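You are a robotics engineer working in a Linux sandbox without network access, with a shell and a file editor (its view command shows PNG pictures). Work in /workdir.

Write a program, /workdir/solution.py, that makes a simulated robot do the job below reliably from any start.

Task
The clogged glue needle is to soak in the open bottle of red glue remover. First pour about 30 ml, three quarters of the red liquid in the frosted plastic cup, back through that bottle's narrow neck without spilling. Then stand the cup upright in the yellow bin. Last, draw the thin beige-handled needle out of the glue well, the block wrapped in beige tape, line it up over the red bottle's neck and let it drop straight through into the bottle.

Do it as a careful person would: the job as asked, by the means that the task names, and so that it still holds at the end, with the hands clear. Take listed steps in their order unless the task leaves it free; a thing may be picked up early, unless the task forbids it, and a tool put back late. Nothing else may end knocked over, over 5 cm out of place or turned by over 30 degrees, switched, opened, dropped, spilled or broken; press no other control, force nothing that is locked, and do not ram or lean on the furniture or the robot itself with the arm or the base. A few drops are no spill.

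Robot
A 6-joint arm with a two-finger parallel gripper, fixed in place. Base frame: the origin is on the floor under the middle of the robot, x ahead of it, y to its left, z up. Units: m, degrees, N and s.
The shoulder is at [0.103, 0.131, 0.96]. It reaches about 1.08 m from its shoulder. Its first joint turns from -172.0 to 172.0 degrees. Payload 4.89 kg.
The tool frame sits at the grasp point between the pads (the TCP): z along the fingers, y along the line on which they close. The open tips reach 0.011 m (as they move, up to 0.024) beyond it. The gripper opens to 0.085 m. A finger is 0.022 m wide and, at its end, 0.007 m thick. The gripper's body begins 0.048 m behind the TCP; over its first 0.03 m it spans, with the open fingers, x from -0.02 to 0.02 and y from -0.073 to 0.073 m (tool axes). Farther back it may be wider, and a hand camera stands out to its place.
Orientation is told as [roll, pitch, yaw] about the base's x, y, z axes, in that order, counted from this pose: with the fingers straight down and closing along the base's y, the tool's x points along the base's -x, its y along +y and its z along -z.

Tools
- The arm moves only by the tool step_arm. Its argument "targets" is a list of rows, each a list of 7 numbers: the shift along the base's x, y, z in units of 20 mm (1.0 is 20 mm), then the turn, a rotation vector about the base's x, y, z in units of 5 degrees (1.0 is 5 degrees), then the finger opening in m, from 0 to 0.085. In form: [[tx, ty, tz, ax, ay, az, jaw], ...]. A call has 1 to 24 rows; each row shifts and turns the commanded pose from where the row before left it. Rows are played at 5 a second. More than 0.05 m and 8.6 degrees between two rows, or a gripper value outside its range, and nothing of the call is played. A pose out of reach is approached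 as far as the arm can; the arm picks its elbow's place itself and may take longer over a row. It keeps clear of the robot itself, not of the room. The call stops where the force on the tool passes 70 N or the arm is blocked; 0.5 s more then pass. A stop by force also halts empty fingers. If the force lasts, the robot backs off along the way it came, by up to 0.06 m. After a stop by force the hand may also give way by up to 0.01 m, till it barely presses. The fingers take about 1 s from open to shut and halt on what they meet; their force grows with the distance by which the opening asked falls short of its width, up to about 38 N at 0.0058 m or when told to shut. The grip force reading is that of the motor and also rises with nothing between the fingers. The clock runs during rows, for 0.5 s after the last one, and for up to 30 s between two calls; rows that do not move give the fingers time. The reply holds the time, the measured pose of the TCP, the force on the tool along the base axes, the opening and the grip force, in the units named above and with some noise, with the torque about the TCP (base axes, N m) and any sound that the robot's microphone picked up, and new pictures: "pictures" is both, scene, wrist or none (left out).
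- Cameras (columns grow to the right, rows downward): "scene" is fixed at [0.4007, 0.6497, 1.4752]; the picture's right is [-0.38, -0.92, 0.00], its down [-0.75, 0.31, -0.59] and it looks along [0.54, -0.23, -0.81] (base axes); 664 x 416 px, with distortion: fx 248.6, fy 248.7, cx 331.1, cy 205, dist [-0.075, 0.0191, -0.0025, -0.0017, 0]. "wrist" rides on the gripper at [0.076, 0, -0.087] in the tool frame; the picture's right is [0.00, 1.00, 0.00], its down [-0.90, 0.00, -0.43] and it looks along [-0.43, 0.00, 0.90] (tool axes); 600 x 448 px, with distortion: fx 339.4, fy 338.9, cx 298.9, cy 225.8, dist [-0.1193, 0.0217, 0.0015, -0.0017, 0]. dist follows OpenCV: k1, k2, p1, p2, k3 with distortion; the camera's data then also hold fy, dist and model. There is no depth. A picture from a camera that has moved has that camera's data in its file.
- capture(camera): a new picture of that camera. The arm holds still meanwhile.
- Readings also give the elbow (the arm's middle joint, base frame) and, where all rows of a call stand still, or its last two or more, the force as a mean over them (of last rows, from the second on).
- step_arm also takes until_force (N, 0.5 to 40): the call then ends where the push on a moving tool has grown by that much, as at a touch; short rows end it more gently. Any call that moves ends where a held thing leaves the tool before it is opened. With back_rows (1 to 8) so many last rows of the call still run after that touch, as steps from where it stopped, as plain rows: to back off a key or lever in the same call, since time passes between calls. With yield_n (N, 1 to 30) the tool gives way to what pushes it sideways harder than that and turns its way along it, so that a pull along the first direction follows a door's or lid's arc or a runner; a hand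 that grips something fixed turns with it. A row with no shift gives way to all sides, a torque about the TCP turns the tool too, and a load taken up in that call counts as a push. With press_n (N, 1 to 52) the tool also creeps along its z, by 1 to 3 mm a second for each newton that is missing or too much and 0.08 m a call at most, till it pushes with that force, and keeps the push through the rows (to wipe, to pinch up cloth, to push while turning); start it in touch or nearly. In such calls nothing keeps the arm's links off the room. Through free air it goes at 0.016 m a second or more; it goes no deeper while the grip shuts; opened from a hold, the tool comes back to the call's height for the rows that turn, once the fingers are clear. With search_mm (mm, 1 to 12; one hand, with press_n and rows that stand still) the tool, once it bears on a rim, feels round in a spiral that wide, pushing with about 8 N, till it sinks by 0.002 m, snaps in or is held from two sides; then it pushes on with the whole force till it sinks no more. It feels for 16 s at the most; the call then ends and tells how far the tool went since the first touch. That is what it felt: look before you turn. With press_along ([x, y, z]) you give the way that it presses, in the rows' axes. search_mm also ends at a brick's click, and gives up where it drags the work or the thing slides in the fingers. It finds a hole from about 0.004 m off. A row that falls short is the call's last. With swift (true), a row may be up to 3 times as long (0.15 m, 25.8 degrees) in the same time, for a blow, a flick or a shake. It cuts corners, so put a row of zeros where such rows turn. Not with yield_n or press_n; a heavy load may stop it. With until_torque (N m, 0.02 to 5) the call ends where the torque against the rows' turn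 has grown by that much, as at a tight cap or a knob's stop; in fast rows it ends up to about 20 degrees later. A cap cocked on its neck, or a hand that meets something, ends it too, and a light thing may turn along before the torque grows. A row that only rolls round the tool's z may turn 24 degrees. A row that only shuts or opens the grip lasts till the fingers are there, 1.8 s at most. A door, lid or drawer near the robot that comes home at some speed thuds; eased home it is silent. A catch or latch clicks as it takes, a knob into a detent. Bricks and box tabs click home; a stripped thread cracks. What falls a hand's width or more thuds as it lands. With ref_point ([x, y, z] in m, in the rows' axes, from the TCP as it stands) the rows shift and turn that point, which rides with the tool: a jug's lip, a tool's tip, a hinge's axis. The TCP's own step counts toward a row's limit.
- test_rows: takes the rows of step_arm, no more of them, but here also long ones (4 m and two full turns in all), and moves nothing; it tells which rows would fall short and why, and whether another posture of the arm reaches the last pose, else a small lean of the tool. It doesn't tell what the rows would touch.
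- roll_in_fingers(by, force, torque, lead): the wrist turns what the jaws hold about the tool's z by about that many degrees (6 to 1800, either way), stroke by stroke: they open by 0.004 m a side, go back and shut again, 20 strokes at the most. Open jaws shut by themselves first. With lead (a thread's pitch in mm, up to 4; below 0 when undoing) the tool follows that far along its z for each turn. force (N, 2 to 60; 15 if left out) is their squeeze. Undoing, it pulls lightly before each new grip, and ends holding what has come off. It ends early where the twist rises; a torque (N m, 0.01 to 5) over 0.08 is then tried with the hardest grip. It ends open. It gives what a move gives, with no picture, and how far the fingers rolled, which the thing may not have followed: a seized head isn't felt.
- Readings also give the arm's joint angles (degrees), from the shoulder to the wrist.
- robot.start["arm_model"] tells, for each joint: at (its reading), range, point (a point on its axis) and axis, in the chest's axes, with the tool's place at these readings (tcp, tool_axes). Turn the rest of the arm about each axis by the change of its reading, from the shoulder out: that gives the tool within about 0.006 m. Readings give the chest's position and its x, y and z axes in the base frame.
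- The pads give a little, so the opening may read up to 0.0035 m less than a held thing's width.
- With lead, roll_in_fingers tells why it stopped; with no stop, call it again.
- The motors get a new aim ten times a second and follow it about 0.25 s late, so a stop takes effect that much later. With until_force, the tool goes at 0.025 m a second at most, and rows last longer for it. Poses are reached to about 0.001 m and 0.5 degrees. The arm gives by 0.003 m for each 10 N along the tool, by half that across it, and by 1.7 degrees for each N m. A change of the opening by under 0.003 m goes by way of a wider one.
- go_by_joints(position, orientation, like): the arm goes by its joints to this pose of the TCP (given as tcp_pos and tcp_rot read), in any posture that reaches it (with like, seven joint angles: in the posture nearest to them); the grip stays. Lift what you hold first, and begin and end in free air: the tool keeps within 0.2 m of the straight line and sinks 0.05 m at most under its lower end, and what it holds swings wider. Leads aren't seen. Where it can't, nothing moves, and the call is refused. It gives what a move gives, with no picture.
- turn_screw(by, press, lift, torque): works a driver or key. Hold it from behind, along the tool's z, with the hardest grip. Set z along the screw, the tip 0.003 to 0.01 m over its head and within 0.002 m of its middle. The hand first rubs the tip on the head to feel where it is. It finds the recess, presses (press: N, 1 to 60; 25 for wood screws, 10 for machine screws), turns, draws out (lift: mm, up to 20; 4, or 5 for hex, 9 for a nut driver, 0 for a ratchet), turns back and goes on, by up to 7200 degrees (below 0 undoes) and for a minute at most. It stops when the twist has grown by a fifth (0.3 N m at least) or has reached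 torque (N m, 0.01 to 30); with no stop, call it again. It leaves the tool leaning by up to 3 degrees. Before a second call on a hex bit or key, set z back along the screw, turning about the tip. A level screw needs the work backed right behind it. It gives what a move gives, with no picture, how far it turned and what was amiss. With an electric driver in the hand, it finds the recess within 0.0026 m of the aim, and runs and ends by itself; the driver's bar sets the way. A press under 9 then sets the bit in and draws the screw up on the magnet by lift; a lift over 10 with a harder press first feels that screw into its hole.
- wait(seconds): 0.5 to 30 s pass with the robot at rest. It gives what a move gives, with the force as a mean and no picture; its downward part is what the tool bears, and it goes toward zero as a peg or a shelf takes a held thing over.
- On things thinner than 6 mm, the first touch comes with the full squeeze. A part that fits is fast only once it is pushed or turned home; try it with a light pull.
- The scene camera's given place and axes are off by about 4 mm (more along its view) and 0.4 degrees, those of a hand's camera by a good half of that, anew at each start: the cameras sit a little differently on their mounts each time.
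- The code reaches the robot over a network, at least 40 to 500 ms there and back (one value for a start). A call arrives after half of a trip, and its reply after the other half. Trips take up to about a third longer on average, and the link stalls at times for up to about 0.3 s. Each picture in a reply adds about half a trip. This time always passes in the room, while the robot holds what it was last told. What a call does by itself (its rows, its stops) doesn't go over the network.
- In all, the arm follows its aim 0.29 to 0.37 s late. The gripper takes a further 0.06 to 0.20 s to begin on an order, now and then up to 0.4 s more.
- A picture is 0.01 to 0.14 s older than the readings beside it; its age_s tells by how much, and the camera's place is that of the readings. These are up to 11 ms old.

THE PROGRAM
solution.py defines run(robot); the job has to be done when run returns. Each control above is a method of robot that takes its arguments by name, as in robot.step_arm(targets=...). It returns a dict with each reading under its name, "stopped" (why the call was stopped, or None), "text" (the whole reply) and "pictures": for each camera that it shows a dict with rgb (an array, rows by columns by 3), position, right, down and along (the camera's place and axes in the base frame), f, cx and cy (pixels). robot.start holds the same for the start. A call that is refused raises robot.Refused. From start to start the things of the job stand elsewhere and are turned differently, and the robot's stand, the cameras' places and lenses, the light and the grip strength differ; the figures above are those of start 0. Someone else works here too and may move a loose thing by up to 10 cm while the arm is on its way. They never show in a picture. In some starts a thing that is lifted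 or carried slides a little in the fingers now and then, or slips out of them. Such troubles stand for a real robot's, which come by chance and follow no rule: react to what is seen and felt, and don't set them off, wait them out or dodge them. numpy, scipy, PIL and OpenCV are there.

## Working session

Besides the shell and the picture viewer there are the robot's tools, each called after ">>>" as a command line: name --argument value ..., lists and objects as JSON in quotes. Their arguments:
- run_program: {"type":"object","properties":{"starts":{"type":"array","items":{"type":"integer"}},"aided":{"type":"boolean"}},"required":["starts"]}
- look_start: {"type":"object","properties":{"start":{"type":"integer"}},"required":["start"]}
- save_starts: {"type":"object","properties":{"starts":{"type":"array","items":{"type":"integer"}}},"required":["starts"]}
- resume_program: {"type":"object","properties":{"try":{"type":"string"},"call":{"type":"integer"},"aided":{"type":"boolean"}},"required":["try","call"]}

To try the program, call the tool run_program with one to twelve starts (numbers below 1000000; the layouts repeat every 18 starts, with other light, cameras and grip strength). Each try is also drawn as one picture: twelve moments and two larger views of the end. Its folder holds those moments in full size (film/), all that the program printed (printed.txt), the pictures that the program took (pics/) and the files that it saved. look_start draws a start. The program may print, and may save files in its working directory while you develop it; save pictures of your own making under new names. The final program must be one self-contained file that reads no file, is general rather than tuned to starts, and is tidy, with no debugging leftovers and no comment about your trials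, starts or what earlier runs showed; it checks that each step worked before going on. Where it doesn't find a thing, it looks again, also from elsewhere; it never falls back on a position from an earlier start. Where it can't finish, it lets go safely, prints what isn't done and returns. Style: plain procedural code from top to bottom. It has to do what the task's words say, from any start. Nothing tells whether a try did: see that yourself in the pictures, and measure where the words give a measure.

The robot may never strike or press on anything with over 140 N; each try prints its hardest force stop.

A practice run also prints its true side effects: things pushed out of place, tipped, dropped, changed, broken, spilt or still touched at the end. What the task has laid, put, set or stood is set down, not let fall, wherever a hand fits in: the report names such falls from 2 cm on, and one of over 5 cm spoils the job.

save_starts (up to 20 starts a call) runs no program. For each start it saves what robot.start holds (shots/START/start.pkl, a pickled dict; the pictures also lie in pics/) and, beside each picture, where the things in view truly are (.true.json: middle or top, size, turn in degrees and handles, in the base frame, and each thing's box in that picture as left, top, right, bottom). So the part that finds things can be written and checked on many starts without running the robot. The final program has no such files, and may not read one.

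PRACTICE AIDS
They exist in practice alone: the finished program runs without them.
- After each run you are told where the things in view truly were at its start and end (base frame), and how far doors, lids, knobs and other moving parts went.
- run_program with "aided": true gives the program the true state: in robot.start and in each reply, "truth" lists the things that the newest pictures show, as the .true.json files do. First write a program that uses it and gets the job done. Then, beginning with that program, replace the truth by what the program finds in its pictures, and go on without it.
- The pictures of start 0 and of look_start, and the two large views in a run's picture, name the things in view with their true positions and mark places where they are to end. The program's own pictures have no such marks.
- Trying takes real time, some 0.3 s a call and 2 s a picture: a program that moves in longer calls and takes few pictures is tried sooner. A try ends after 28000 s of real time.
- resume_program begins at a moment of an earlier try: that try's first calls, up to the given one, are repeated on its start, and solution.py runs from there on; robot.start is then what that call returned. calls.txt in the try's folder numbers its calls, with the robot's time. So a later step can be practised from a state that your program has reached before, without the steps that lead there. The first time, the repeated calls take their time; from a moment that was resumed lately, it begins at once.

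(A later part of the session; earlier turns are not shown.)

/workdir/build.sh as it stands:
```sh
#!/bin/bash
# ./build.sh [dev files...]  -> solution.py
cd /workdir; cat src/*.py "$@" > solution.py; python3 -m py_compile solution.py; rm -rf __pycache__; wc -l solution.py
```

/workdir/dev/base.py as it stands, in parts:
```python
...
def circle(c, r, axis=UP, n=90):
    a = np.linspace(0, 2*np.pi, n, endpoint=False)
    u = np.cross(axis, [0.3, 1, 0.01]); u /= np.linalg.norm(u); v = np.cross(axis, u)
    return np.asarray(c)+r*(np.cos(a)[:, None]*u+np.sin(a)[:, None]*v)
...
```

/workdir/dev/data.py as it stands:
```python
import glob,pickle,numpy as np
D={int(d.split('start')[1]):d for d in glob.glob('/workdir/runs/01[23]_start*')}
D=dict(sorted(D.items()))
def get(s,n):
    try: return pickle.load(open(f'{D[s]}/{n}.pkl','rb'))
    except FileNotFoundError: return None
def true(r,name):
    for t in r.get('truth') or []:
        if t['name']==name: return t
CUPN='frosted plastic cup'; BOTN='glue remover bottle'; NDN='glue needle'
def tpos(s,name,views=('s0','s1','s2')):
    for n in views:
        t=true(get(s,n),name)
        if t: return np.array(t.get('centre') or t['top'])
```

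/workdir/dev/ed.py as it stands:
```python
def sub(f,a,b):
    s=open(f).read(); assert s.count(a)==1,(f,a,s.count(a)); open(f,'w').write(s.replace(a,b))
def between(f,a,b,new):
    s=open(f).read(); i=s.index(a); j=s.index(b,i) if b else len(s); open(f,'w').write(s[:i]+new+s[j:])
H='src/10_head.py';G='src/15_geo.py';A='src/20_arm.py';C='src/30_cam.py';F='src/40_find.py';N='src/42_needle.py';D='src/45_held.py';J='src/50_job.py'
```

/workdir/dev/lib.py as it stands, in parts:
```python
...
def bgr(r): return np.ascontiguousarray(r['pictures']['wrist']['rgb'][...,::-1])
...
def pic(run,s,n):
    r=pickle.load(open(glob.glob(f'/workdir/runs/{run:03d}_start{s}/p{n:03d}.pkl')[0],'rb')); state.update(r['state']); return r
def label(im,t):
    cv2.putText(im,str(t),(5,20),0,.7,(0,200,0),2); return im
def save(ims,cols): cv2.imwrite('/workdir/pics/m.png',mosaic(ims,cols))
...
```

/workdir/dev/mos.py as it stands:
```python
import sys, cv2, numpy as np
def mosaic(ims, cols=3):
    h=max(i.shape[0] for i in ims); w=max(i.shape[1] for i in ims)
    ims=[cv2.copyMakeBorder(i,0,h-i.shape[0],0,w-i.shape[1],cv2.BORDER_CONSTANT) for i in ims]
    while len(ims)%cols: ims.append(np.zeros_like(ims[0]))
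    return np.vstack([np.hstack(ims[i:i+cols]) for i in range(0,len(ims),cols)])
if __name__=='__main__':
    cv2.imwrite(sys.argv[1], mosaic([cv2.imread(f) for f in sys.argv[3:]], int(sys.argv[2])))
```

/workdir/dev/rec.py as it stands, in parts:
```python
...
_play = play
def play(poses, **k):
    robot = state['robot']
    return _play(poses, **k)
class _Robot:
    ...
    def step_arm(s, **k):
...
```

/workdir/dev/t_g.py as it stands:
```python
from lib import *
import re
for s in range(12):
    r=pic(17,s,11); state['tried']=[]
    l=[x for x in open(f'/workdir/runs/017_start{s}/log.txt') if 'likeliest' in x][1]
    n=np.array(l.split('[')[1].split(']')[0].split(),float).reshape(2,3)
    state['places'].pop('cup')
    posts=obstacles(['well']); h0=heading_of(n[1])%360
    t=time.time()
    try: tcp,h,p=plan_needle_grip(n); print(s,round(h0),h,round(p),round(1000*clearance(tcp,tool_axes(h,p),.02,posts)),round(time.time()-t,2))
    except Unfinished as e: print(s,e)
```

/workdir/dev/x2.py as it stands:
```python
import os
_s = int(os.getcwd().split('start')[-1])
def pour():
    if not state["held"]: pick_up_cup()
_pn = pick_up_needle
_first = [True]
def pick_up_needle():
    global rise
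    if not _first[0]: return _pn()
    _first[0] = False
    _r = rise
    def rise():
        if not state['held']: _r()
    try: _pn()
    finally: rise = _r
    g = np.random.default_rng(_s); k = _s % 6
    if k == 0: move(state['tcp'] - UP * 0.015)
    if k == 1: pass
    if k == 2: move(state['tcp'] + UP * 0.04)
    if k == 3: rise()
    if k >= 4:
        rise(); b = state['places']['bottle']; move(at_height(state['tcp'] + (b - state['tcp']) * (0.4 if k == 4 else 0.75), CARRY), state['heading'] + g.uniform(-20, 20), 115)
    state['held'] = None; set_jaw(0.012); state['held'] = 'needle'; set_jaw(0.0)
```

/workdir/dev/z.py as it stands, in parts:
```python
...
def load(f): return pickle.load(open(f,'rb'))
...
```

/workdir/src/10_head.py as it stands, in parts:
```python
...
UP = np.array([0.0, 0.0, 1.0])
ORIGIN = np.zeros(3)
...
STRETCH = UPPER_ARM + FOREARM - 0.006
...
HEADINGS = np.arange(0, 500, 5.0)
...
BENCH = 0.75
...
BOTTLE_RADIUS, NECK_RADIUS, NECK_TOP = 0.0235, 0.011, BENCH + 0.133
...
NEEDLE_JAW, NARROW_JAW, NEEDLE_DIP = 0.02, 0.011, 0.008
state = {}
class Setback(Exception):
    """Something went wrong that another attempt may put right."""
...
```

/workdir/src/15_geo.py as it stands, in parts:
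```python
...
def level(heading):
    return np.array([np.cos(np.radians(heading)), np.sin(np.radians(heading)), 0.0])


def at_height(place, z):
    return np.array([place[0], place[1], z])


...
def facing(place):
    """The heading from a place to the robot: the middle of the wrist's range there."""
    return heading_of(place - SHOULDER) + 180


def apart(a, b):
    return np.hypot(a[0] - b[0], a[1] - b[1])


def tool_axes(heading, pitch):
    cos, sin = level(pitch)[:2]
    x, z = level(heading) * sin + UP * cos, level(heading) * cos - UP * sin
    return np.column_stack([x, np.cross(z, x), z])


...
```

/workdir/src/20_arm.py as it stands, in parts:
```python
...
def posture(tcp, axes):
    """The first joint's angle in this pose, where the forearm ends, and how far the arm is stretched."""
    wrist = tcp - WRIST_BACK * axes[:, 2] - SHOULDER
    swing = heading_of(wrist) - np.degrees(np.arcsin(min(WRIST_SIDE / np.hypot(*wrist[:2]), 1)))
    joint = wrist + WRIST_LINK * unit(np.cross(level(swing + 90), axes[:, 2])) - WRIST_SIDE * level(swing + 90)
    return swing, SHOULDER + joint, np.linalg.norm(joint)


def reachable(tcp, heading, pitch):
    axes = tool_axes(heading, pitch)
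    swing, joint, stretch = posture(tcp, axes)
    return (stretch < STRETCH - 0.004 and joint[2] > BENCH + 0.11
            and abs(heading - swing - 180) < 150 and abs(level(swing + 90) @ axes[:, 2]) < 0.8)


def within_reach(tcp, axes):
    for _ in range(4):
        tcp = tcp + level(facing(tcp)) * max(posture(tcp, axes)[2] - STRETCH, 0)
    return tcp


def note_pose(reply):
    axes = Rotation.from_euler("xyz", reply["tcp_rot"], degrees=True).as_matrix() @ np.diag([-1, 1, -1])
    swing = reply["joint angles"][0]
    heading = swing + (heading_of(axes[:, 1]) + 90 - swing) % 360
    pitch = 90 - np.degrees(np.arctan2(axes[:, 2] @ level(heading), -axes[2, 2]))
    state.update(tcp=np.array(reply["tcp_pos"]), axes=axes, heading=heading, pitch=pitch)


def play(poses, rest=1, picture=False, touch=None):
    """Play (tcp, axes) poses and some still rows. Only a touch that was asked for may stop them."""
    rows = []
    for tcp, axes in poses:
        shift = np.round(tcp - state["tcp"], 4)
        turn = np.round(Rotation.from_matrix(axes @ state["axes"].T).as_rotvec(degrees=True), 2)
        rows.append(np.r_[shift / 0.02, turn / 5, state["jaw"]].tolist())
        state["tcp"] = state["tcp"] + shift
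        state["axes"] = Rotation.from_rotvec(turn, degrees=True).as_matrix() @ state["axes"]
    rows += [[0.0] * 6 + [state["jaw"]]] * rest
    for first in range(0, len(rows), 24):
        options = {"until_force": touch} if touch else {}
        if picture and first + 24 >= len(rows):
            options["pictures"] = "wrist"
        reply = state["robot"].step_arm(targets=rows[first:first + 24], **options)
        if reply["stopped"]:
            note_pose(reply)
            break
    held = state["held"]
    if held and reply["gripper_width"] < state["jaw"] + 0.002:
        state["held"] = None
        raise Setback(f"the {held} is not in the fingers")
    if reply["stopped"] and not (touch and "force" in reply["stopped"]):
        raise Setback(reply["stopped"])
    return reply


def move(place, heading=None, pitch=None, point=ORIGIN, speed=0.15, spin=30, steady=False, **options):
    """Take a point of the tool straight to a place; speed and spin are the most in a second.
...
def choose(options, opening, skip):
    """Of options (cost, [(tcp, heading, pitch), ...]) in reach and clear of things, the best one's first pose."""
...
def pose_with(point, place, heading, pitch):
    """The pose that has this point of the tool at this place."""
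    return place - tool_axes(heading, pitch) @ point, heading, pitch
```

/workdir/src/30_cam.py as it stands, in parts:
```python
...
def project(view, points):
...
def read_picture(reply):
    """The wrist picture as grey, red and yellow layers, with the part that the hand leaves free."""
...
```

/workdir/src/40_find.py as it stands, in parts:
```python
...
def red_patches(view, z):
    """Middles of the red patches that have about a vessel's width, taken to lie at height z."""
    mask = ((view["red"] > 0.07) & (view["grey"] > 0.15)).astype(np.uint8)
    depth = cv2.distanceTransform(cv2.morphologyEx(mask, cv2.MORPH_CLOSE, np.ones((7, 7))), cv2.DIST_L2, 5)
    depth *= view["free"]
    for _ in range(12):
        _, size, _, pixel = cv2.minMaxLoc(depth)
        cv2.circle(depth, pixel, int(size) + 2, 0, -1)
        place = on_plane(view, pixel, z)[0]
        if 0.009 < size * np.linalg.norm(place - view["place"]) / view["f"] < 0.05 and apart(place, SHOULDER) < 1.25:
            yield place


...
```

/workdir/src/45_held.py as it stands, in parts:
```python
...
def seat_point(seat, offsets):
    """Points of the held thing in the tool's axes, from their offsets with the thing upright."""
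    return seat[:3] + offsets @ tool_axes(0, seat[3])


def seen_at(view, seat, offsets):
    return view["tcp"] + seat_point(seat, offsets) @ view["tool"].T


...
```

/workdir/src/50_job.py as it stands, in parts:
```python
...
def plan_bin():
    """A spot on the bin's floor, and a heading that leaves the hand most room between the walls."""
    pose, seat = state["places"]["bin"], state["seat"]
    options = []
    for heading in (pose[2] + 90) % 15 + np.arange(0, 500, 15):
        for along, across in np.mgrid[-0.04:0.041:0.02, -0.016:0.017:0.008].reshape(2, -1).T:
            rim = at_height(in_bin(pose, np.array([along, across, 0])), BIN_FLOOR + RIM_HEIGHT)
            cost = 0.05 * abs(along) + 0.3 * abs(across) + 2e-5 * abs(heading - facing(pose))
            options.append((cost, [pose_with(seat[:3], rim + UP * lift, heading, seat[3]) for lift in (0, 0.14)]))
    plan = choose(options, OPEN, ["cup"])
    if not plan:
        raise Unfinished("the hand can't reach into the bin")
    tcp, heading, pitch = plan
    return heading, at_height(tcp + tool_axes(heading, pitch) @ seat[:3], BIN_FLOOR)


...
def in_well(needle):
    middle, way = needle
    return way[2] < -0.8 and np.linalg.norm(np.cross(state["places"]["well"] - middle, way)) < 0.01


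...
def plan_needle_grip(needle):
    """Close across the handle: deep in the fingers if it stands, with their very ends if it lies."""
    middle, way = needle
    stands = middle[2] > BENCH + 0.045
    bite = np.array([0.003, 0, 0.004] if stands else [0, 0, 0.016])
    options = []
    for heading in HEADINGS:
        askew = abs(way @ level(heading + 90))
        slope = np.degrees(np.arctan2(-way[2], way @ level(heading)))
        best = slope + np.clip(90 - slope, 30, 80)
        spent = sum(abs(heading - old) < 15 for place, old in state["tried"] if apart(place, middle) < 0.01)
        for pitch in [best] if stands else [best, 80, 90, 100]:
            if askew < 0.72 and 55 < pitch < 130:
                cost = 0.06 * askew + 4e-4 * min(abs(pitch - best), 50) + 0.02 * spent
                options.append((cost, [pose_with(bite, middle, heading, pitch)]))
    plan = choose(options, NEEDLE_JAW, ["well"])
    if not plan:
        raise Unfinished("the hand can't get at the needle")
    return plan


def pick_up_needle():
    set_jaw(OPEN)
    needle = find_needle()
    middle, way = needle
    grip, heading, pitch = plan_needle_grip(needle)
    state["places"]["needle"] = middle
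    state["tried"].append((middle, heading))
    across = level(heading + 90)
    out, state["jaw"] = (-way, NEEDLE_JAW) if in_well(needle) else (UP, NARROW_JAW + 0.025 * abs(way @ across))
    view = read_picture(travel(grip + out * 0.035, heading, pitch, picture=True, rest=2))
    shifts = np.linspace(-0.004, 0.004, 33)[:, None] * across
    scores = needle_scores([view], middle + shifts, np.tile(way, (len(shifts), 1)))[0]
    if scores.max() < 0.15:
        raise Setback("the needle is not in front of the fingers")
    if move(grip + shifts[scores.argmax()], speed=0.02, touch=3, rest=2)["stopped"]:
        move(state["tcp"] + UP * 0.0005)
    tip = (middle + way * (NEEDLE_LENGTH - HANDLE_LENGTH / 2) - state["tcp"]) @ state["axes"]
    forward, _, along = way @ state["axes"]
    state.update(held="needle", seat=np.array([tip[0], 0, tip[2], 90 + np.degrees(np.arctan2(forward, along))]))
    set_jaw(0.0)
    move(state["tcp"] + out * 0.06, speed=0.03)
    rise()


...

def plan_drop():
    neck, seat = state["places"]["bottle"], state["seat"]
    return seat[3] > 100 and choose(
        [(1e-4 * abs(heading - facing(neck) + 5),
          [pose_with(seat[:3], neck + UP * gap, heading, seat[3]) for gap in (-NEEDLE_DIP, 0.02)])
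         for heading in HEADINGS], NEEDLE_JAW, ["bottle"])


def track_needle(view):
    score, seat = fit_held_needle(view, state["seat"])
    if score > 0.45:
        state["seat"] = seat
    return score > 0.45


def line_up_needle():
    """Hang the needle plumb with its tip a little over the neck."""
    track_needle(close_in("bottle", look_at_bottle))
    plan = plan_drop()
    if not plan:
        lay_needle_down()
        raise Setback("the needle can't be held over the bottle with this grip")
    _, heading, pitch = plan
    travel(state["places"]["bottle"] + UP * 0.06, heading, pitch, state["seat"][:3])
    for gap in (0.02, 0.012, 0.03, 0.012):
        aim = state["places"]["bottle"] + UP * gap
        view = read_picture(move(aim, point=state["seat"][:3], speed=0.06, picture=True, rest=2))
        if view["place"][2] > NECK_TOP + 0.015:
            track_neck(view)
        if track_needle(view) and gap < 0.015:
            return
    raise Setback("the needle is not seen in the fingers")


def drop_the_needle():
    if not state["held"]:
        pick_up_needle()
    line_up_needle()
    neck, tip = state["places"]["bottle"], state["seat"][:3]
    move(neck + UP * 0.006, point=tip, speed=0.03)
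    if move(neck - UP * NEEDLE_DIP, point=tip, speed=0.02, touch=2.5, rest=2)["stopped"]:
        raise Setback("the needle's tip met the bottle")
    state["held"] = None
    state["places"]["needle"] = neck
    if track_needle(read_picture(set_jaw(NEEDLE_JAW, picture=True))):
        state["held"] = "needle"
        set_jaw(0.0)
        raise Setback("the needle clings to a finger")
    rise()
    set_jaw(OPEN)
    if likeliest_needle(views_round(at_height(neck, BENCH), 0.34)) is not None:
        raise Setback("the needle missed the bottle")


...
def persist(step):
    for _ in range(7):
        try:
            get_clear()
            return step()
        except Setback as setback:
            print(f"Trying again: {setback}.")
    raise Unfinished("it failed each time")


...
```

```bash
cd /workdir && for s in 1 2 6 9; do echo == $s; awk '/find_needle\/close_in/{f=1} f' runs/018_start$s/log.txt | grep -v "views_round\|spot_needles\|spot_well\|spot_bottle" | cut -c1-170 | sed 's/the force on the tool changed by as much/force/; s/pick_up_needle\///; s/drop_the_needle\///' | tail -n +3; done
```

```text
== 1
p16 call 37 t111.0 pick_up_needle h245 p105.4 w0.0199
  call 41 123.6  thud [0.5912, 0.5404, 0.8731] [-0.4, -0.2, -0.1]
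      likeliest_needle [ 0.6193  0.5797  0.7525 -0.4941 -0.8686  0.0373]
p20 call 56 t160.5 pick_up_needle h240 p100.0 w0.0107
  call 57 163.5 stopped in row 12: force  None [0.618, 0.5782, 0.7756] [-0.5, 1.7, 0.6]
p21 call 62 t177.8 close_in/look_at_bottle h221 p115.0 w0.0041
      fit_held_needle 0.64 [  0.0581   0.       0.0137 191.5387]
  call 63 184.0 stopped in row 24: the held thing left the tool; the command thud [0.6259, 0.6533, 0.9986] [0.2, 0.1, -0.7]
      likeliest_needle [ 0.6763  0.6787  0.7551 -0.9548  0.2693  0.1258]
p25 call 76 t214.4 pick_up_needle h155 p100.0 w0.0146
  call 77 217.9 stopped in row 14: force  None [0.6753, 0.6823, 0.776] [0.4, -0.7, 0.6]
  call 79 220.3 stopped in row 2: the held thing left the tool; the commande None [0.6756, 0.6817, 0.779] [0.2, 0.4, 1.8]
      likeliest_needle [ 0.6753  0.6799  0.755  -0.9362  0.3488  0.0428]
p29 call 93 t255.1 pick_up_needle h330 p80.0 w0.0148
  call 94 258.5 stopped in row 14: force  None [0.673, 0.6824, 0.7759] [0.2, -0.6, 0.6]
      likeliest_needle [ 0.6751  0.6829  0.7545 -0.9165  0.3943  0.0677]
p33 call 111 t302.8 pick_up_needle h155 p100.0 w0.0119
      likeliest_needle [ 0.6772  0.7479  0.754  -0.858   0.4724  0.2017]
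== 2
p16 call 43 t135.5 pick_up_needle h235 p107.1 w0.0196
  call 48 151.2  thud [0.5241, 0.5382, 0.9125] [0.7, 0.2, -0.3]
      likeliest_needle [ 0.5615  0.5694  0.7512 -0.6332 -0.7739  0.0134]
p20 call 63 t189.8 pick_up_needle h230 p100.0 w0.0113
  call 64 193.1 stopped in row 12: force  None [0.5597, 0.567, 0.776] [1.2, -0.1, 0.5]
  call 66 196.1 stopped in row 3: the held thing left the tool; the commande None [0.5594, 0.5674, 0.778] [0.1, -0.4, 0.1]
      likeliest_needle [ 0.5661  0.5651  0.751  -0.6384 -0.7696  0.0132]
p24 call 80 t234.4 pick_up_needle h245 p100.0 w0.0171
  call 81 237.7 stopped in row 12: force  None [0.5648, 0.5634, 0.7758] [-1.0, 0.1, -0.1]
p25 call 86 t254.1 close_in/look_at_bottle h240 p115.0 w0.0037
      fit_held_needle 0.70 [  0.0593   0.       0.0078 190.8771]
p26 call 89 t265.2 line_up_needle h345 p190.9 w0.0037
      fit_held_needle 0.84 [  0.0605   0.       0.006  190.8771]
p27 call 90 t266.9 line_up_needle h345 p190.9 w0.0037
      fit_held_needle 0.84 [  0.0605   0.       0.006  190.8771]
p28 call 93 t273.2 set_jaw h345 p190.9 w0.0198
      fit_held_needle 0.00 [  0.0629   0.       0.0106 190.8771]
      likeliest_needle [ 0.0753  0.4988  0.7535  0.781  -0.4094  0.4715]
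      likeliest_needle None
      likeliest_needle [ 0.2909  0.5935  0.7556 -0.4624 -0.8813  0.0974]
== 6
p16 call 37 t109.2 pick_up_needle h245 p105.2 w0.0204
      likeliest_needle [ 0.5468  0.6535  0.75   -0.4175 -0.9078  0.0393]
p20 call 57 t161.5 pick_up_needle h265 p100.0 w0.0195
  call 58 164.7 stopped in row 12: force  None [0.5467, 0.6511, 0.7758] [0.5, 0.2, 0.0]
  call 61 169.8 stopped in row 4: the held thing left the tool; the commande None [0.5454, 0.651, 0.7816] [-0.1, 0.0, 0.1]
      likeliest_needle [ 0.5474  0.6511  0.7497 -0.1359 -0.9902  0.0312]
p24 call 76 t213.7 pick_up_needle h85 p80.0 w0.0126
  call 77 216.9 stopped in row 12: force  None [0.5465, 0.6484, 0.7757] [-0.2, -0.3, 0.6]
  call 80 222.0 stopped in row 5: the held thing left the tool; the commande None [0.5468, 0.6468, 0.7878] [-0.4, 0.9, -0.1]
      likeliest_needle [ 0.5485  0.6506  0.7502 -0.1138 -0.9932  0.0223]
p28 call 94 t259.4 pick_up_needle h265 p100.0 w0.0114
  call 95 262.7 stopped in row 12: force  None [0.5482, 0.6484, 0.7757] [-0.1, 0.0, 0.1]
p29 call 100 t277.6 close_in/look_at_bottle h234 p115.0 w0.0042
      fit_held_needle 0.48 [  0.0563   0.       0.0165 190.9797]
  call 104 296.7 stopped in row 18: force  None [0.3345, 0.6658, 0.776] [-0.3, 0.4, 0.7]
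      likeliest_needle [ 0.3349  0.6645  0.7509 -0.0196  0.9997 -0.0134]
p33 call 121 t344.2 pick_up_needle h90 p80.8 w0.0106
== 9
p16 call 37 t108.4 pick_up_needle h235 p105.9 w0.0202
      likeliest_needle [ 0.4742  0.5444  0.8068 -0.1605  0.2757 -0.9478]
p20 call 56 t159.8 pick_up_needle h120 p101.4 w0.02
  call 61 178.3 stopped in row 23: the held thing left the tool; the command thud [0.4152, 0.7326, 1.0013] [-0.6, 0.9, 0.0]
      likeliest_needle [ 0.4757  0.6861  0.7507 -0.995  -0.0993  0.0138]
p24 call 74 t209.1 pick_up_needle h185 p100.0 w0.0106
  call 75 212.2 stopped in row 12: force  None [0.4743, 0.6857, 0.7757] [0.5, 0.4, 0.8]
  call 80 226.2 stopped in row 14: the held thing left the tool; the command None [0.4022, 0.8244, 1.0034] [-0.8, -0.3, -1.4]
p25 call 80 t226.2 close_in/look_at_bottle h246 p115.0 w0.0
      likeliest_needle [ 0.3905  0.9131  0.7522  0.9148  0.3998 -0.0581]
```

```bash
cd /workdir/dev && cat > t_h.py <<'E'
from lib import *
ims=[]
for run,s,n in [(18,2,25),(18,2,27),(18,2,28),(17,3,13),(17,3,15),(17,3,16)]:
    r=pic(run,s,n); v=read_picture(r); im=bgr(r)
    seat=state['seat']
    for p,c in ((seen_at(v,seat,ORIGIN),(0,255,0)),(state['places']['bottle'],(255,0,0))):
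        cv2.circle(im,tuple(project(v,p).round().astype(int).tolist()),3,c,1)
    for t in r['truth']:
        if t['name']=='glue needle': print(s,n,'needle centre in tool',((np.array(t['centre'])-v['tcp'])@v['tool']).round(4),'est',seat_point(seat,UP*.034).round(4),t['tilt'])
        if t['name']=='glue remover bottle': print('   neck err',(state['places']['bottle']-at_height(t['centre'],NECK_TOP)).round(4))
    ims.append(label(im,(s,n)))
save(ims,3)
E
python3 t_h.py
```

```text
   neck err [0.0008 0.0004 0.0001]
2 25 needle centre in tool [ 0.0252 -0.0001  0.0156] est [0.0217 0.     0.0216] 74
   neck err [ 0.001  -0.0003  0.0005]
2 27 needle centre in tool [0.025  0.0007 0.0157] est [0.0271 0.     0.0124] 10
   neck err [ 0.001  -0.0003  0.0005]
   neck err [ 0.0006 -0.0014 -0.    ]
3 13 needle centre in tool [0.0205 0.0004 0.0264] est [0.017  0.     0.0323] 57
   neck err [ 0.0012  0.0001 -0.0002]
3 15 needle centre in tool [0.0202 0.0005 0.0257] est [0.02   0.     0.0298] 2
   neck err [ 0.0012  0.0001 -0.0002]
```

View /workdir/pics/m.png

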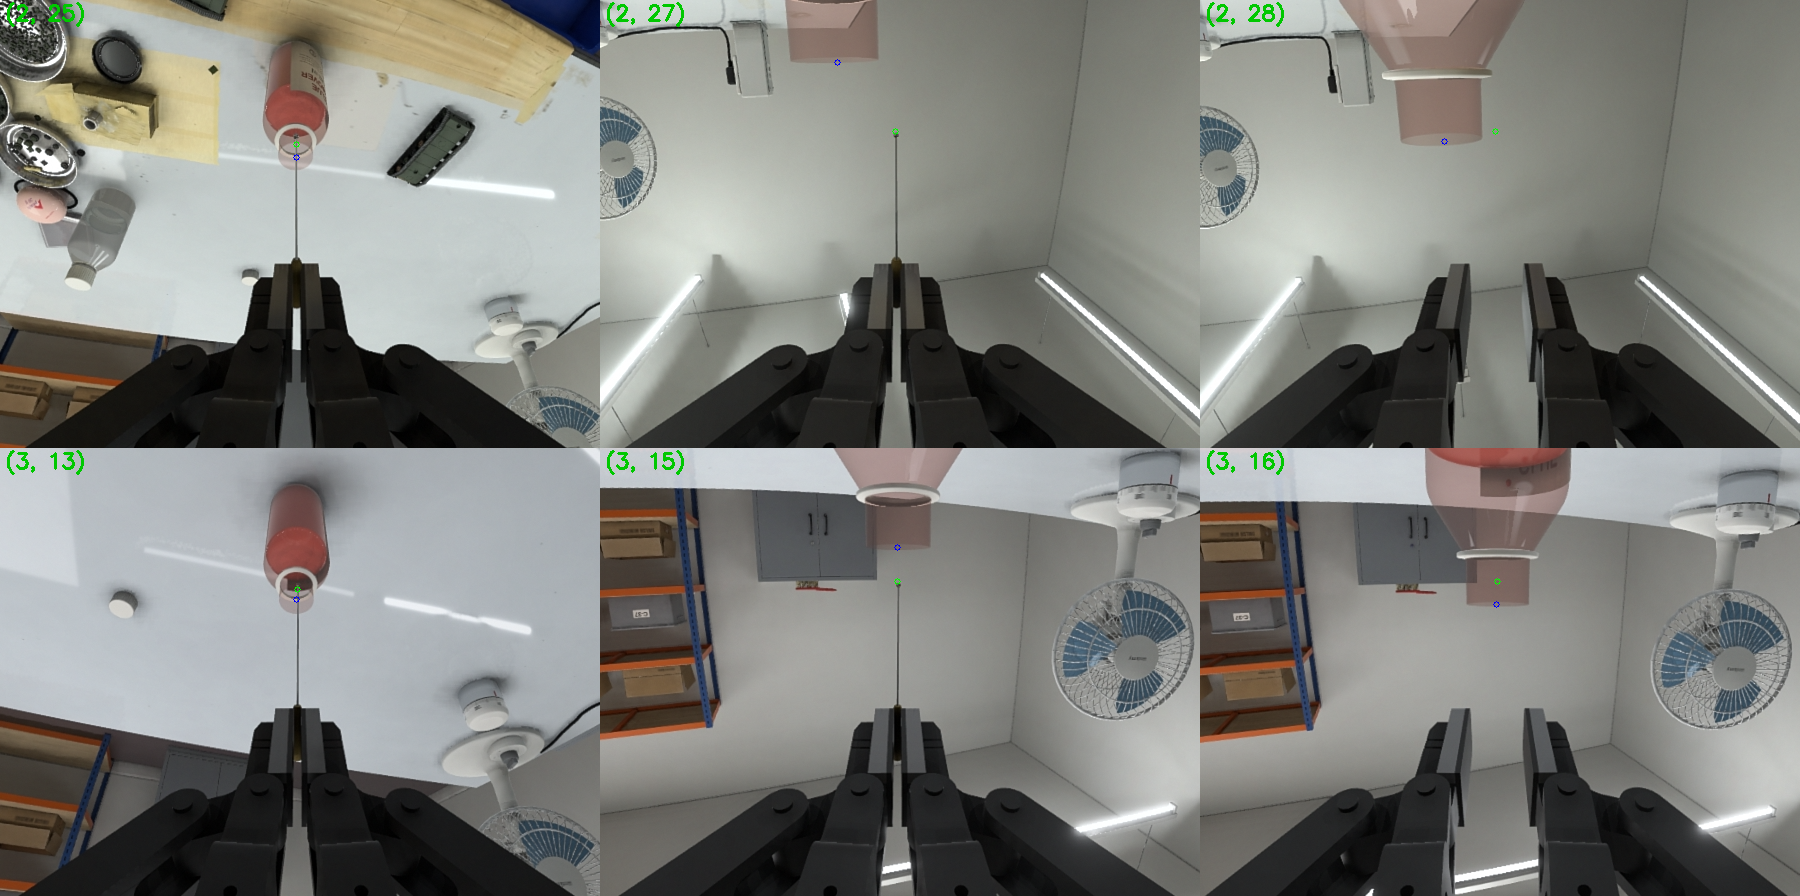

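```bash
cd /workdir/dev && cat > t_h.py <<'E'
from lib import *
ims=[]
for run,s,n in [(18,6,33),(18,1,33),(18,1,29),(18,6,28),(18,2,20),(18,9,20)]:
    r=pic(run,s,n); v=read_picture(r); im=bgr(r)
    cv2.circle(im,tuple(project(v,state['places']['needle']).round().astype(int).tolist()),3,(0,255,0),1)
    print(s,n,r['joint angles'],r['tcp_pos'],state['tcp'])
    ims.append(label(im,(s,n)))
save(ims,3)
errs=[]
for f in sorted(glob.glob('/workdir/runs/01[4-8]_start*/p*.pkl')):
    r=pickle.load(open(f,'rb')); e=np.linalg.norm(r['tcp_pos']-r['state']['tcp']); errs.append(e)
    if e>0.002: print(f[14:],r['who'],round(e*1000,1),round(r['state']['heading']),round(r['state']['pitch']),r['joint angles'],(r['stopped'] or '')[:20])
print(np.percentile(errs,[50,90,99]))
E
python3 t_h.py
```

```text
6 33 [54.9, 40.2, 0.0, 91.1, 138.8, 84.7, 145.4] [0.335, 0.662, 0.7999] [0.3349 0.662  0.8016]
1 33 [42.3, 73.4, 0.0, 23.2, 100.4, 99.6, 66.7] [0.672, 0.6828, 0.805] [0.6726 0.684  0.8053]
1 29 [42.3, 74.3, 0.0, 20.8, 97.9, 99.7, -107.8] [0.6714, 0.6822, 0.8075] [0.6729 0.6813 0.8058]
6 28 [41.4, 50.9, 0.0, 69.8, 127.8, 83.3, -43.4] [0.5495, 0.6479, 0.8009] [0.5483 0.6479 0.801 ]
2 20 [37.9, 44.0, 0.0, 84.0, 137.5, 87.9, -11.7] [0.5586, 0.5686, 0.8023] [0.5597 0.5673 0.8019]
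9 20 [44.2, 37.1, 0.0, 85.9, 120.1, 101.0, 104.2] [0.4813, 0.5327, 0.8437] [0.4809 0.5329 0.8445]
014_start5/p015.pkl ['find_needle', 'views_round'] 2.1 169 100 [46.7, 18.9, 0.0, 93.3, 117.6, 98.4, 57.2] 
015_start1/p033.pkl ['_run_code', 'drop_the_needle'] 2.7 226 120 [35.9, 48.0, 0.0, 57.6, 135.3, 85.3, -8.2] 
016_start2/p004.pkl ['close_in', 'hover_over_cup'] 2.4 300 70 [60.1, 65.1, 0.0, 15.8, 70.7, 107.4, -58.3] 
016_start3/p003.pkl ['survey', 'overview'] 2.1 250 87 [60.0, 42.3, 0.0, 26.1, 65.4, 90.7, -10.0] 
017_start3/p003.pkl ['survey', 'overview'] 2.4 250 87 [59.9, 42.2, 0.0, 26.1, 65.4, 90.7, -9.9] 
018_start1/p020.pkl ['pick_up_needle', 'pick_up_needle'] 2.1 240 100 [35.2, 49.1, 0.0, 73.2, 130.9, 86.0, -24.3] 
018_start1/p029.pkl ['pick_up_needle', 'pick_up_needle'] 2.4 330 80 [42.3, 74.3, 0.0, 20.8, 97.9, 99.7, -107.8] 
018_start13/p012.pkl ['find_needle', 'close_in'] 2.3 229 90 [38.4, 34.5, 0.0, 66.3, 101.0, 90.1, -10.3] 
018_start14/p005.pkl ['close_in', 'hover_over_cup'] 2.5 245 70 [57.4, 48.6, 0.0, 57.0, 85.9, 92.5, -7.1] 
018_start14/p016.pkl ['pick_up_needle', 'pick_up_needle'] 2.9 250 108 [34.8, 33.5, 0.0, 98.9, 147.5, 80.1, -33.8] 
018_start14/p025.pkl ['pick_up_needle', 'pick_up_needle'] 3.1 90 81 [53.3, 37.6, 0.0, 95.9, 140.6, 84.4, 143.9] 
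018_start14/p029.pkl ['pick_up_needle', 'pick_up_needle'] 2.4 105 81 [52.7, 37.7, 0.0, 94.2, 137.1, 83.2, 127.9] 
018_start14/p033.pkl ['drop_the_needle', 'set_jaw'] 2.0 245 170 [56.9, 59.6, 0.0, 79.6, 219.1, 82.0, -1.5] 
018_start2/p026.pkl ['drop_the_needle', 'line_up_needle'] 23.4 345 191 [30.9, 42.1, 0.0, 78.3, 35.0, 27.5, -175.6] 
018_start2/p027.pkl ['drop_the_needle', 'line_up_needle'] 24.1 345 191 [31.0, 42.4, 0.0, 78.9, 35.9, 27.4, -175.5] 
018_start2/p028.pkl ['drop_the_needle', 'set_jaw'] 23.5 345 191 [31.0, 44.0, 0.0, 79.4, 38.0, 27.4, -175.6] 
018_start2/p029.pkl ['drop_the_needle', 'views_round'] 213.2 180 100 [28.9, -32.9, 0.0, 153.3, 162.0, 56.1, -45.1] 
018_start2/p030.pkl ['drop_the_needle', 'views_round'] 214.0 300 100 [29.8, 11.6, 0.0, 95.4, 58.7, 73.6, -175.1] 
018_start2/p031.pkl ['drop_the_needle', 'views_round'] 214.9 240 100 [13.3, -19.4, 0.0, 128.4, 81.7, 45.7, -136.4] 
018_start2/p032.pkl ['find_needle', 'views_round'] 215.6 180 100 [29.8, -29.6, 0.0, 153.1, 166.0, 59.6, -38.8] 
018_start2/p033.pkl ['find_needle', 'views_round'] 216.1 300 100 [32.4, 13.1, 0.0, 94.7, 59.3, 73.4, -175.6] 
018_start2/p034.pkl ['find_needle', 'views_round'] 214.9 240 100 [16.2, -14.3, 0.0, 126.3, 84.7, 45.4, -136.2] 
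018_start2/p035.pkl ['find_needle', 'views_round'] 215.3 171 100 [22.7, -12.2, 0.0, 144.6, 176.1, 61.4, -37.0] 
018_start2/p036.pkl ['find_needle', 'views_round'] 215.4 291 100 [23.7, 23.3, 0.0, 80.7, 55.6, 73.0, -175.2] 
018_start2/p037.pkl ['find_needle', 'views_round'] 215.2 231 100 [10.5, -2.9, 0.0, 117.6, 91.6, 43.9, -130.9] 
018_start9/p011.pkl ['_run_code', 'bin_the_cup'] 2.1 183 70 [9.0, 61.6, 0.0, 15.1, 56.8, 87.7, 6.0] 
018_start9/p025.pkl ['close_in', 'look_at_bottle'] 88.6 246 115 [60.4, 49.9, 0.0, 44.8, 112.8, 95.9, 17.4] stopped in row 14: t
[0.0008 0.0015 0.1011]
```

View /workdir/pics/m.png

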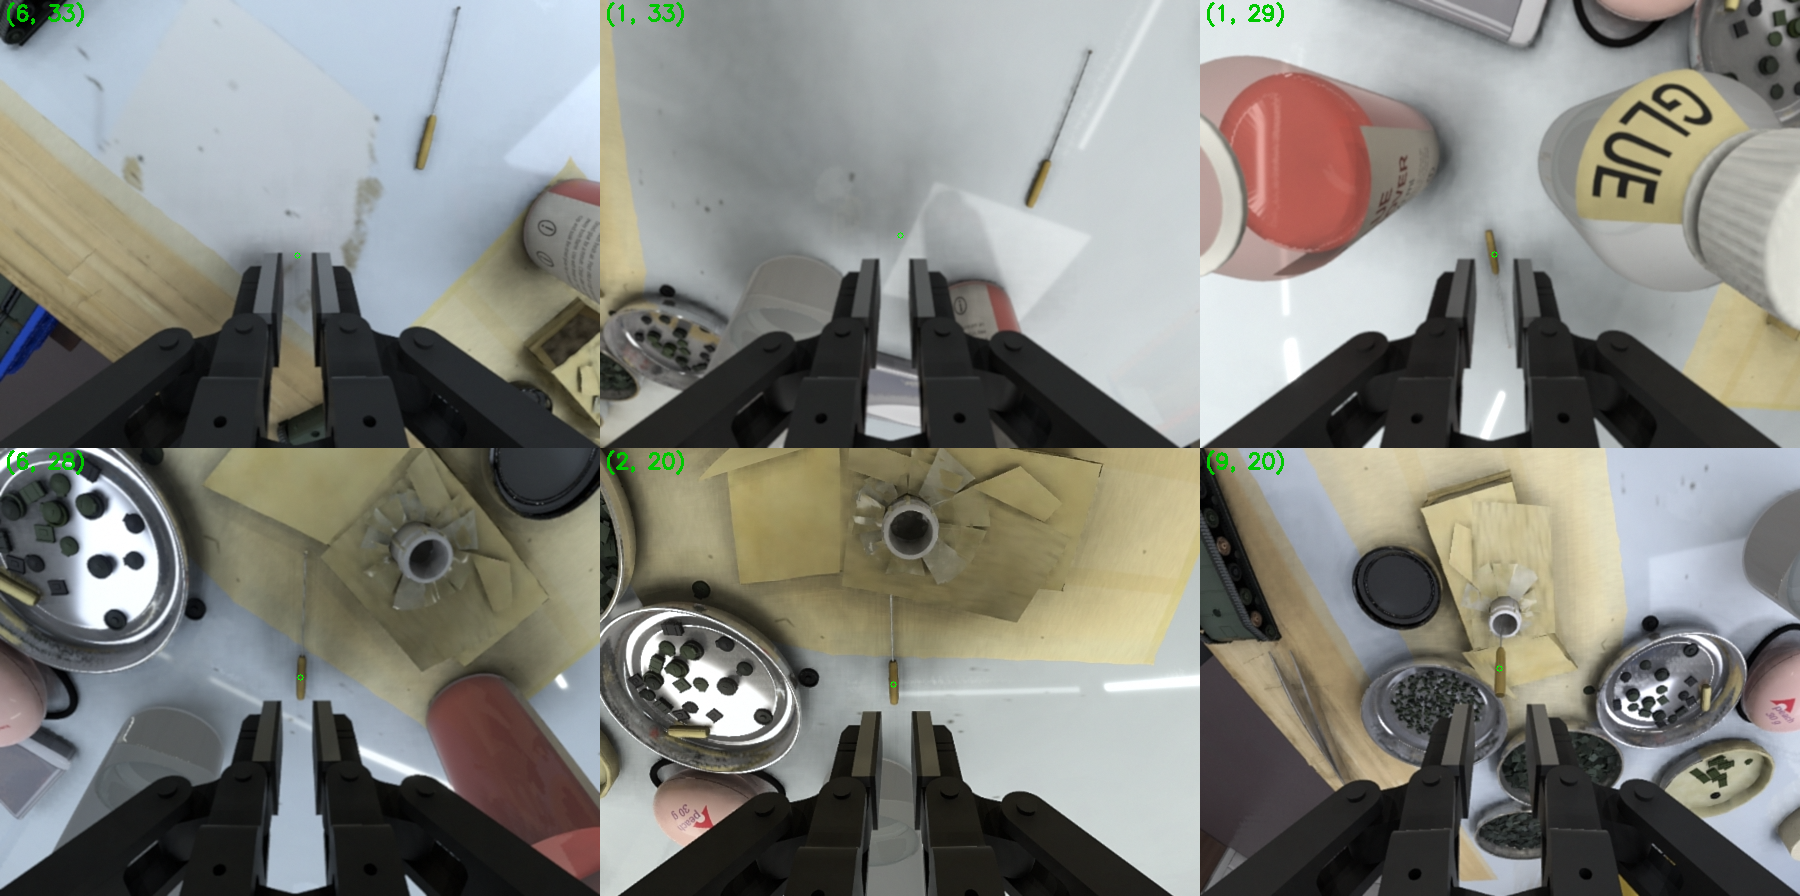

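```bash
cd /workdir && python3 - <<'E'
import pickle
for n in (26,28,29):
    r=pickle.load(open(f'runs/018_start2/p0{n}.pkl','rb')); print(r['text'][:900]); print()
E
sed -n 86,96p runs/018_start2/calls.txt | cut -c1-200
```

```text
clock: 265.2
tcp_pos: [0.3268, 0.5663, 0.968]
tcp_rot: [9.2, -87.8, 139.1]
force: [0.1, 0.3, -0.2]
mean force: [0.0, -0.04, -0.37]
wrist_torque: [0.03, 0.01, -0.01]
gripper_width: 0.0037
gripper_force: 37.4
joint angles: [30.9, 42.1, 0.0, 78.3, 35.0, 27.5, -175.6]
elbow: [0.3045, 0.1506, 1.2749]
joints allow a turn about the tool's z of: [350.0, 0.0]
chest position: [-0.0, -0.0001, 0.9601]
chest axes: [[1.0, 0.0, 0.0], [0.0, 1.0, 0.0], [0.0, 0.0, 1.0]]

clock: 273.2
tcp_pos: [0.3254, 0.5662, 0.9415]
tcp_rot: [9.4, -87.8, 139.0]
force: [-0.5, 0.3, -0.3]
mean force: [-0.26, 0.05, 0.17]
wrist_torque: [-0.04, -0.01, -0.04]
gripper_width: 0.0198
gripper_force: 0.0
joint angles: [31.0, 44.0, 0.0, 79.4, 38.0, 27.4, -175.6]
elbow: [0.3097, 0.1572, 1.2654]
joints allow a turn about the tool's z of: [350.0, 0.0]
chest position: [-0.0, -0.0001, 0.9601]
chest axes: [[1.0, 0.0, 0.0], [0.0, 1.0, 0.0], [0.0, 0.0, 1.0]]

clock: 284.0
tcp_pos: [0.2057, 0.3878, 1.0337]
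tcp_rot: [-15.6, -49.8, 94.4]
force: [-0.1, -0.2, -0.3]
wrist_torque: [0.01, 0.0, -0.01]
gripper_width: 0.0849
gripper_force: 0.0
joint angles: [28.9, -32.9, 0.0, 153.3, 162.0, 56.1, -45.1]
elbow: [-0.147, -0.1051, 1.318]
out of reach, approached as far as the arm can: row 1 (row 1: the arm would meet the robot's body; short by 0.016 m and 7.0 degrees)
joints allow a turn about the tool's z of: [220.0, -130.0]
chest position: [-0.0, -0.0001, 0.9601]
chest axes: [[1.0, 0.0, 0.0], [0.0, 1.0, 0.0], [0.0, 0.0, 1.0]]

86 254.1 s step_arm
87 260.2 s step_arm
88 262.7 s step_arm
89 265.2 s step_arm
90 266.9 s step_arm
91 268.6 s step_arm
92 271.1 s step_arm
93 273.2 s step_arm
94 275.3 s step_arm
95 278.2 s step_arm
96 282.9 s step_arm
```

```bash
cd /workdir && python3 - <<'E'
exec(open('dev/ed.py').read())
between(A,'def reachable','def within_reach','''def reachable(tcp, heading, pitch):
    """The arm isn't quite stretched, the wrist is well over the bench, and its joints are off their ends."""
    axes = tool_axes(heading, pitch)
    swing, joint, stretch = posture(tcp, axes)
    _, across, along = level(swing + 90) @ axes
    return (stretch < STRETCH - 0.004 and joint[2] > BENCH + 0.11 and abs(heading - swing - 180) < 150
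            and abs(along) < 0.8 and across < 0.87 * np.sqrt(1 - along ** 2))


''')
between(A,'def play','    held = state["held"]','''def row_to(tcp, axes):
    """The row that takes the commanded pose on to this one."""
    shift = np.round(tcp - state["tcp"], 4)
    turn = np.round(Rotation.from_matrix(axes @ state["axes"].T).as_rotvec(degrees=True), 2)
    state["tcp"] = state["tcp"] + shift
    state["axes"] = Rotation.from_rotvec(turn, degrees=True).as_matrix() @ state["axes"]
    return np.r_[shift / 0.02, turn / 5, state["jaw"]].tolist()


def play(poses, rest=1, picture=False, touch=None):
    """Play (tcp, axes) poses and some still rows. Only a touch that was asked for may stop them."""
    poses = poses + [None] * rest
    for first in range(0, len(poses), 24):
        rows = [row_to(*pose) if pose else [0.0] * 6 + [state["jaw"]] for pose in poses[first:first + 24]]
        options = {"until_force": touch} if touch else {}
        if picture and first + 24 >= len(poses):
            options["pictures"] = "wrist"
        reply = state["robot"].step_arm(targets=rows, **options)
        if reply["stopped"]:
            note_pose(reply)
            break
        if "out of reach" in reply["text"] or np.linalg.norm(reply["tcp_pos"] - state["tcp"]) > 0.015:
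            note_pose(reply)
            raise Setback("the arm fell short of its pose")
''')
between(J,'    bite = np.array([0.003','    plan = choose(options, NEEDLE_JAW','''    options = []
    for heading in HEADINGS:
        askew = abs(way @ level(heading + 90))
        slope = np.degrees(np.arctan2(-way[2], way @ level(heading)))
        best = slope + np.clip(90 - slope, 30, 84)
        spent = sum(abs(heading - old) < 15 for place, old in state["tried"] if apart(place, middle) < 0.01)
        for pitch in [best] if stands else [best, 80, 85, 90, 95, 100]:
            bite = [0.003, 0, 0.004] if stands else [np.clip((pitch - 90) / 2000, -0.004, 0.004), 0, 0.016]
            if askew < 0.72 and 55 < pitch < 130:
                cost = 0.06 * askew + 0.001 * min(abs(pitch - best), 25) + 0.01 * spent
                options.append((cost, [pose_with(np.array(bite), middle, heading, pitch)]))
''')
sub(J,'''    if move(grip + shifts[scores.argmax()], speed=0.02, touch=3, rest=2)["stopped"]:
        move(state["tcp"] + UP * 0.0005)
''','''    if move(grip + shifts[scores.argmax()], speed=0.02, touch=3, rest=2)["stopped"] and in_well(needle):
        move(state["tcp"] + UP * 0.001)
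''')
between(J,'def plan_drop','def track_needle','''def plan_drop():
    """Hang the needle plumb, or nearly so where the wrist would come too low."""
    neck, seat = state["places"]["bottle"], state["seat"]
    return 100 < seat[3] < 195 and choose(
        [(1e-4 * abs(heading - facing(neck) + 5),
          [pose_with(seat[:3], neck + UP * gap, heading, min(seat[3], 168)) for gap in (-NEEDLE_DIP, 0.02)])
         for heading in HEADINGS], NEEDLE_JAW, ["bottle"])


def aim_needle(gap, **options):
    """Point the needle at the middle of the neck, with its tip this far short of it."""
    return move(state["places"]["bottle"], point=seat_point(state["seat"], -UP * gap), **options)


''')
sub(J,'''        aim = state["places"]["bottle"] + UP * gap
        view = read_picture(move(aim, point=state["seat"][:3], speed=0.06, picture=True, rest=2))
''','''        view = read_picture(aim_needle(gap, speed=0.06, picture=True, rest=2))
''')
sub(J,'"""Hang the needle plumb with its tip a little over the neck."""','"""Bring the needle\'s tip to a little over the neck, with both in sight."""')
between(J,'    neck, tip = state["places"]["bottle"], state["seat"][:3]','        raise Setback("the needle\'s tip met','''    neck, lean = state["places"]["bottle"], state["seat"][3] - state["pitch"]
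    if aim_needle(-NEEDLE_DIP - 0.0007 * lean, speed=0.02, touch=2.5, rest=2)["stopped"]:
''')
sub(J,'for _ in range(7):','for _ in range(12):')
E
./build.sh dev/rec.py dev/x2.py; cd dev; python3 t_g.py
```

```text
1226 solution.py
0 297 300.0 85 21 0.05
1 246 245.0 100 37 0.05
2 249 250.0 90 11 0.04
3 306 305.0 86 4 0.06
4 267 270.0 100 2 0.05
5 252 270.0 81 6 0.04
6 the hand can't get at the needle
7 173 175.0 110 78 0.02
8 250 250.0 100 20 0.05
9 222 255.0 100 30 0.04
10 the hand can't get at the needle
11 the hand can't get at the needle
```

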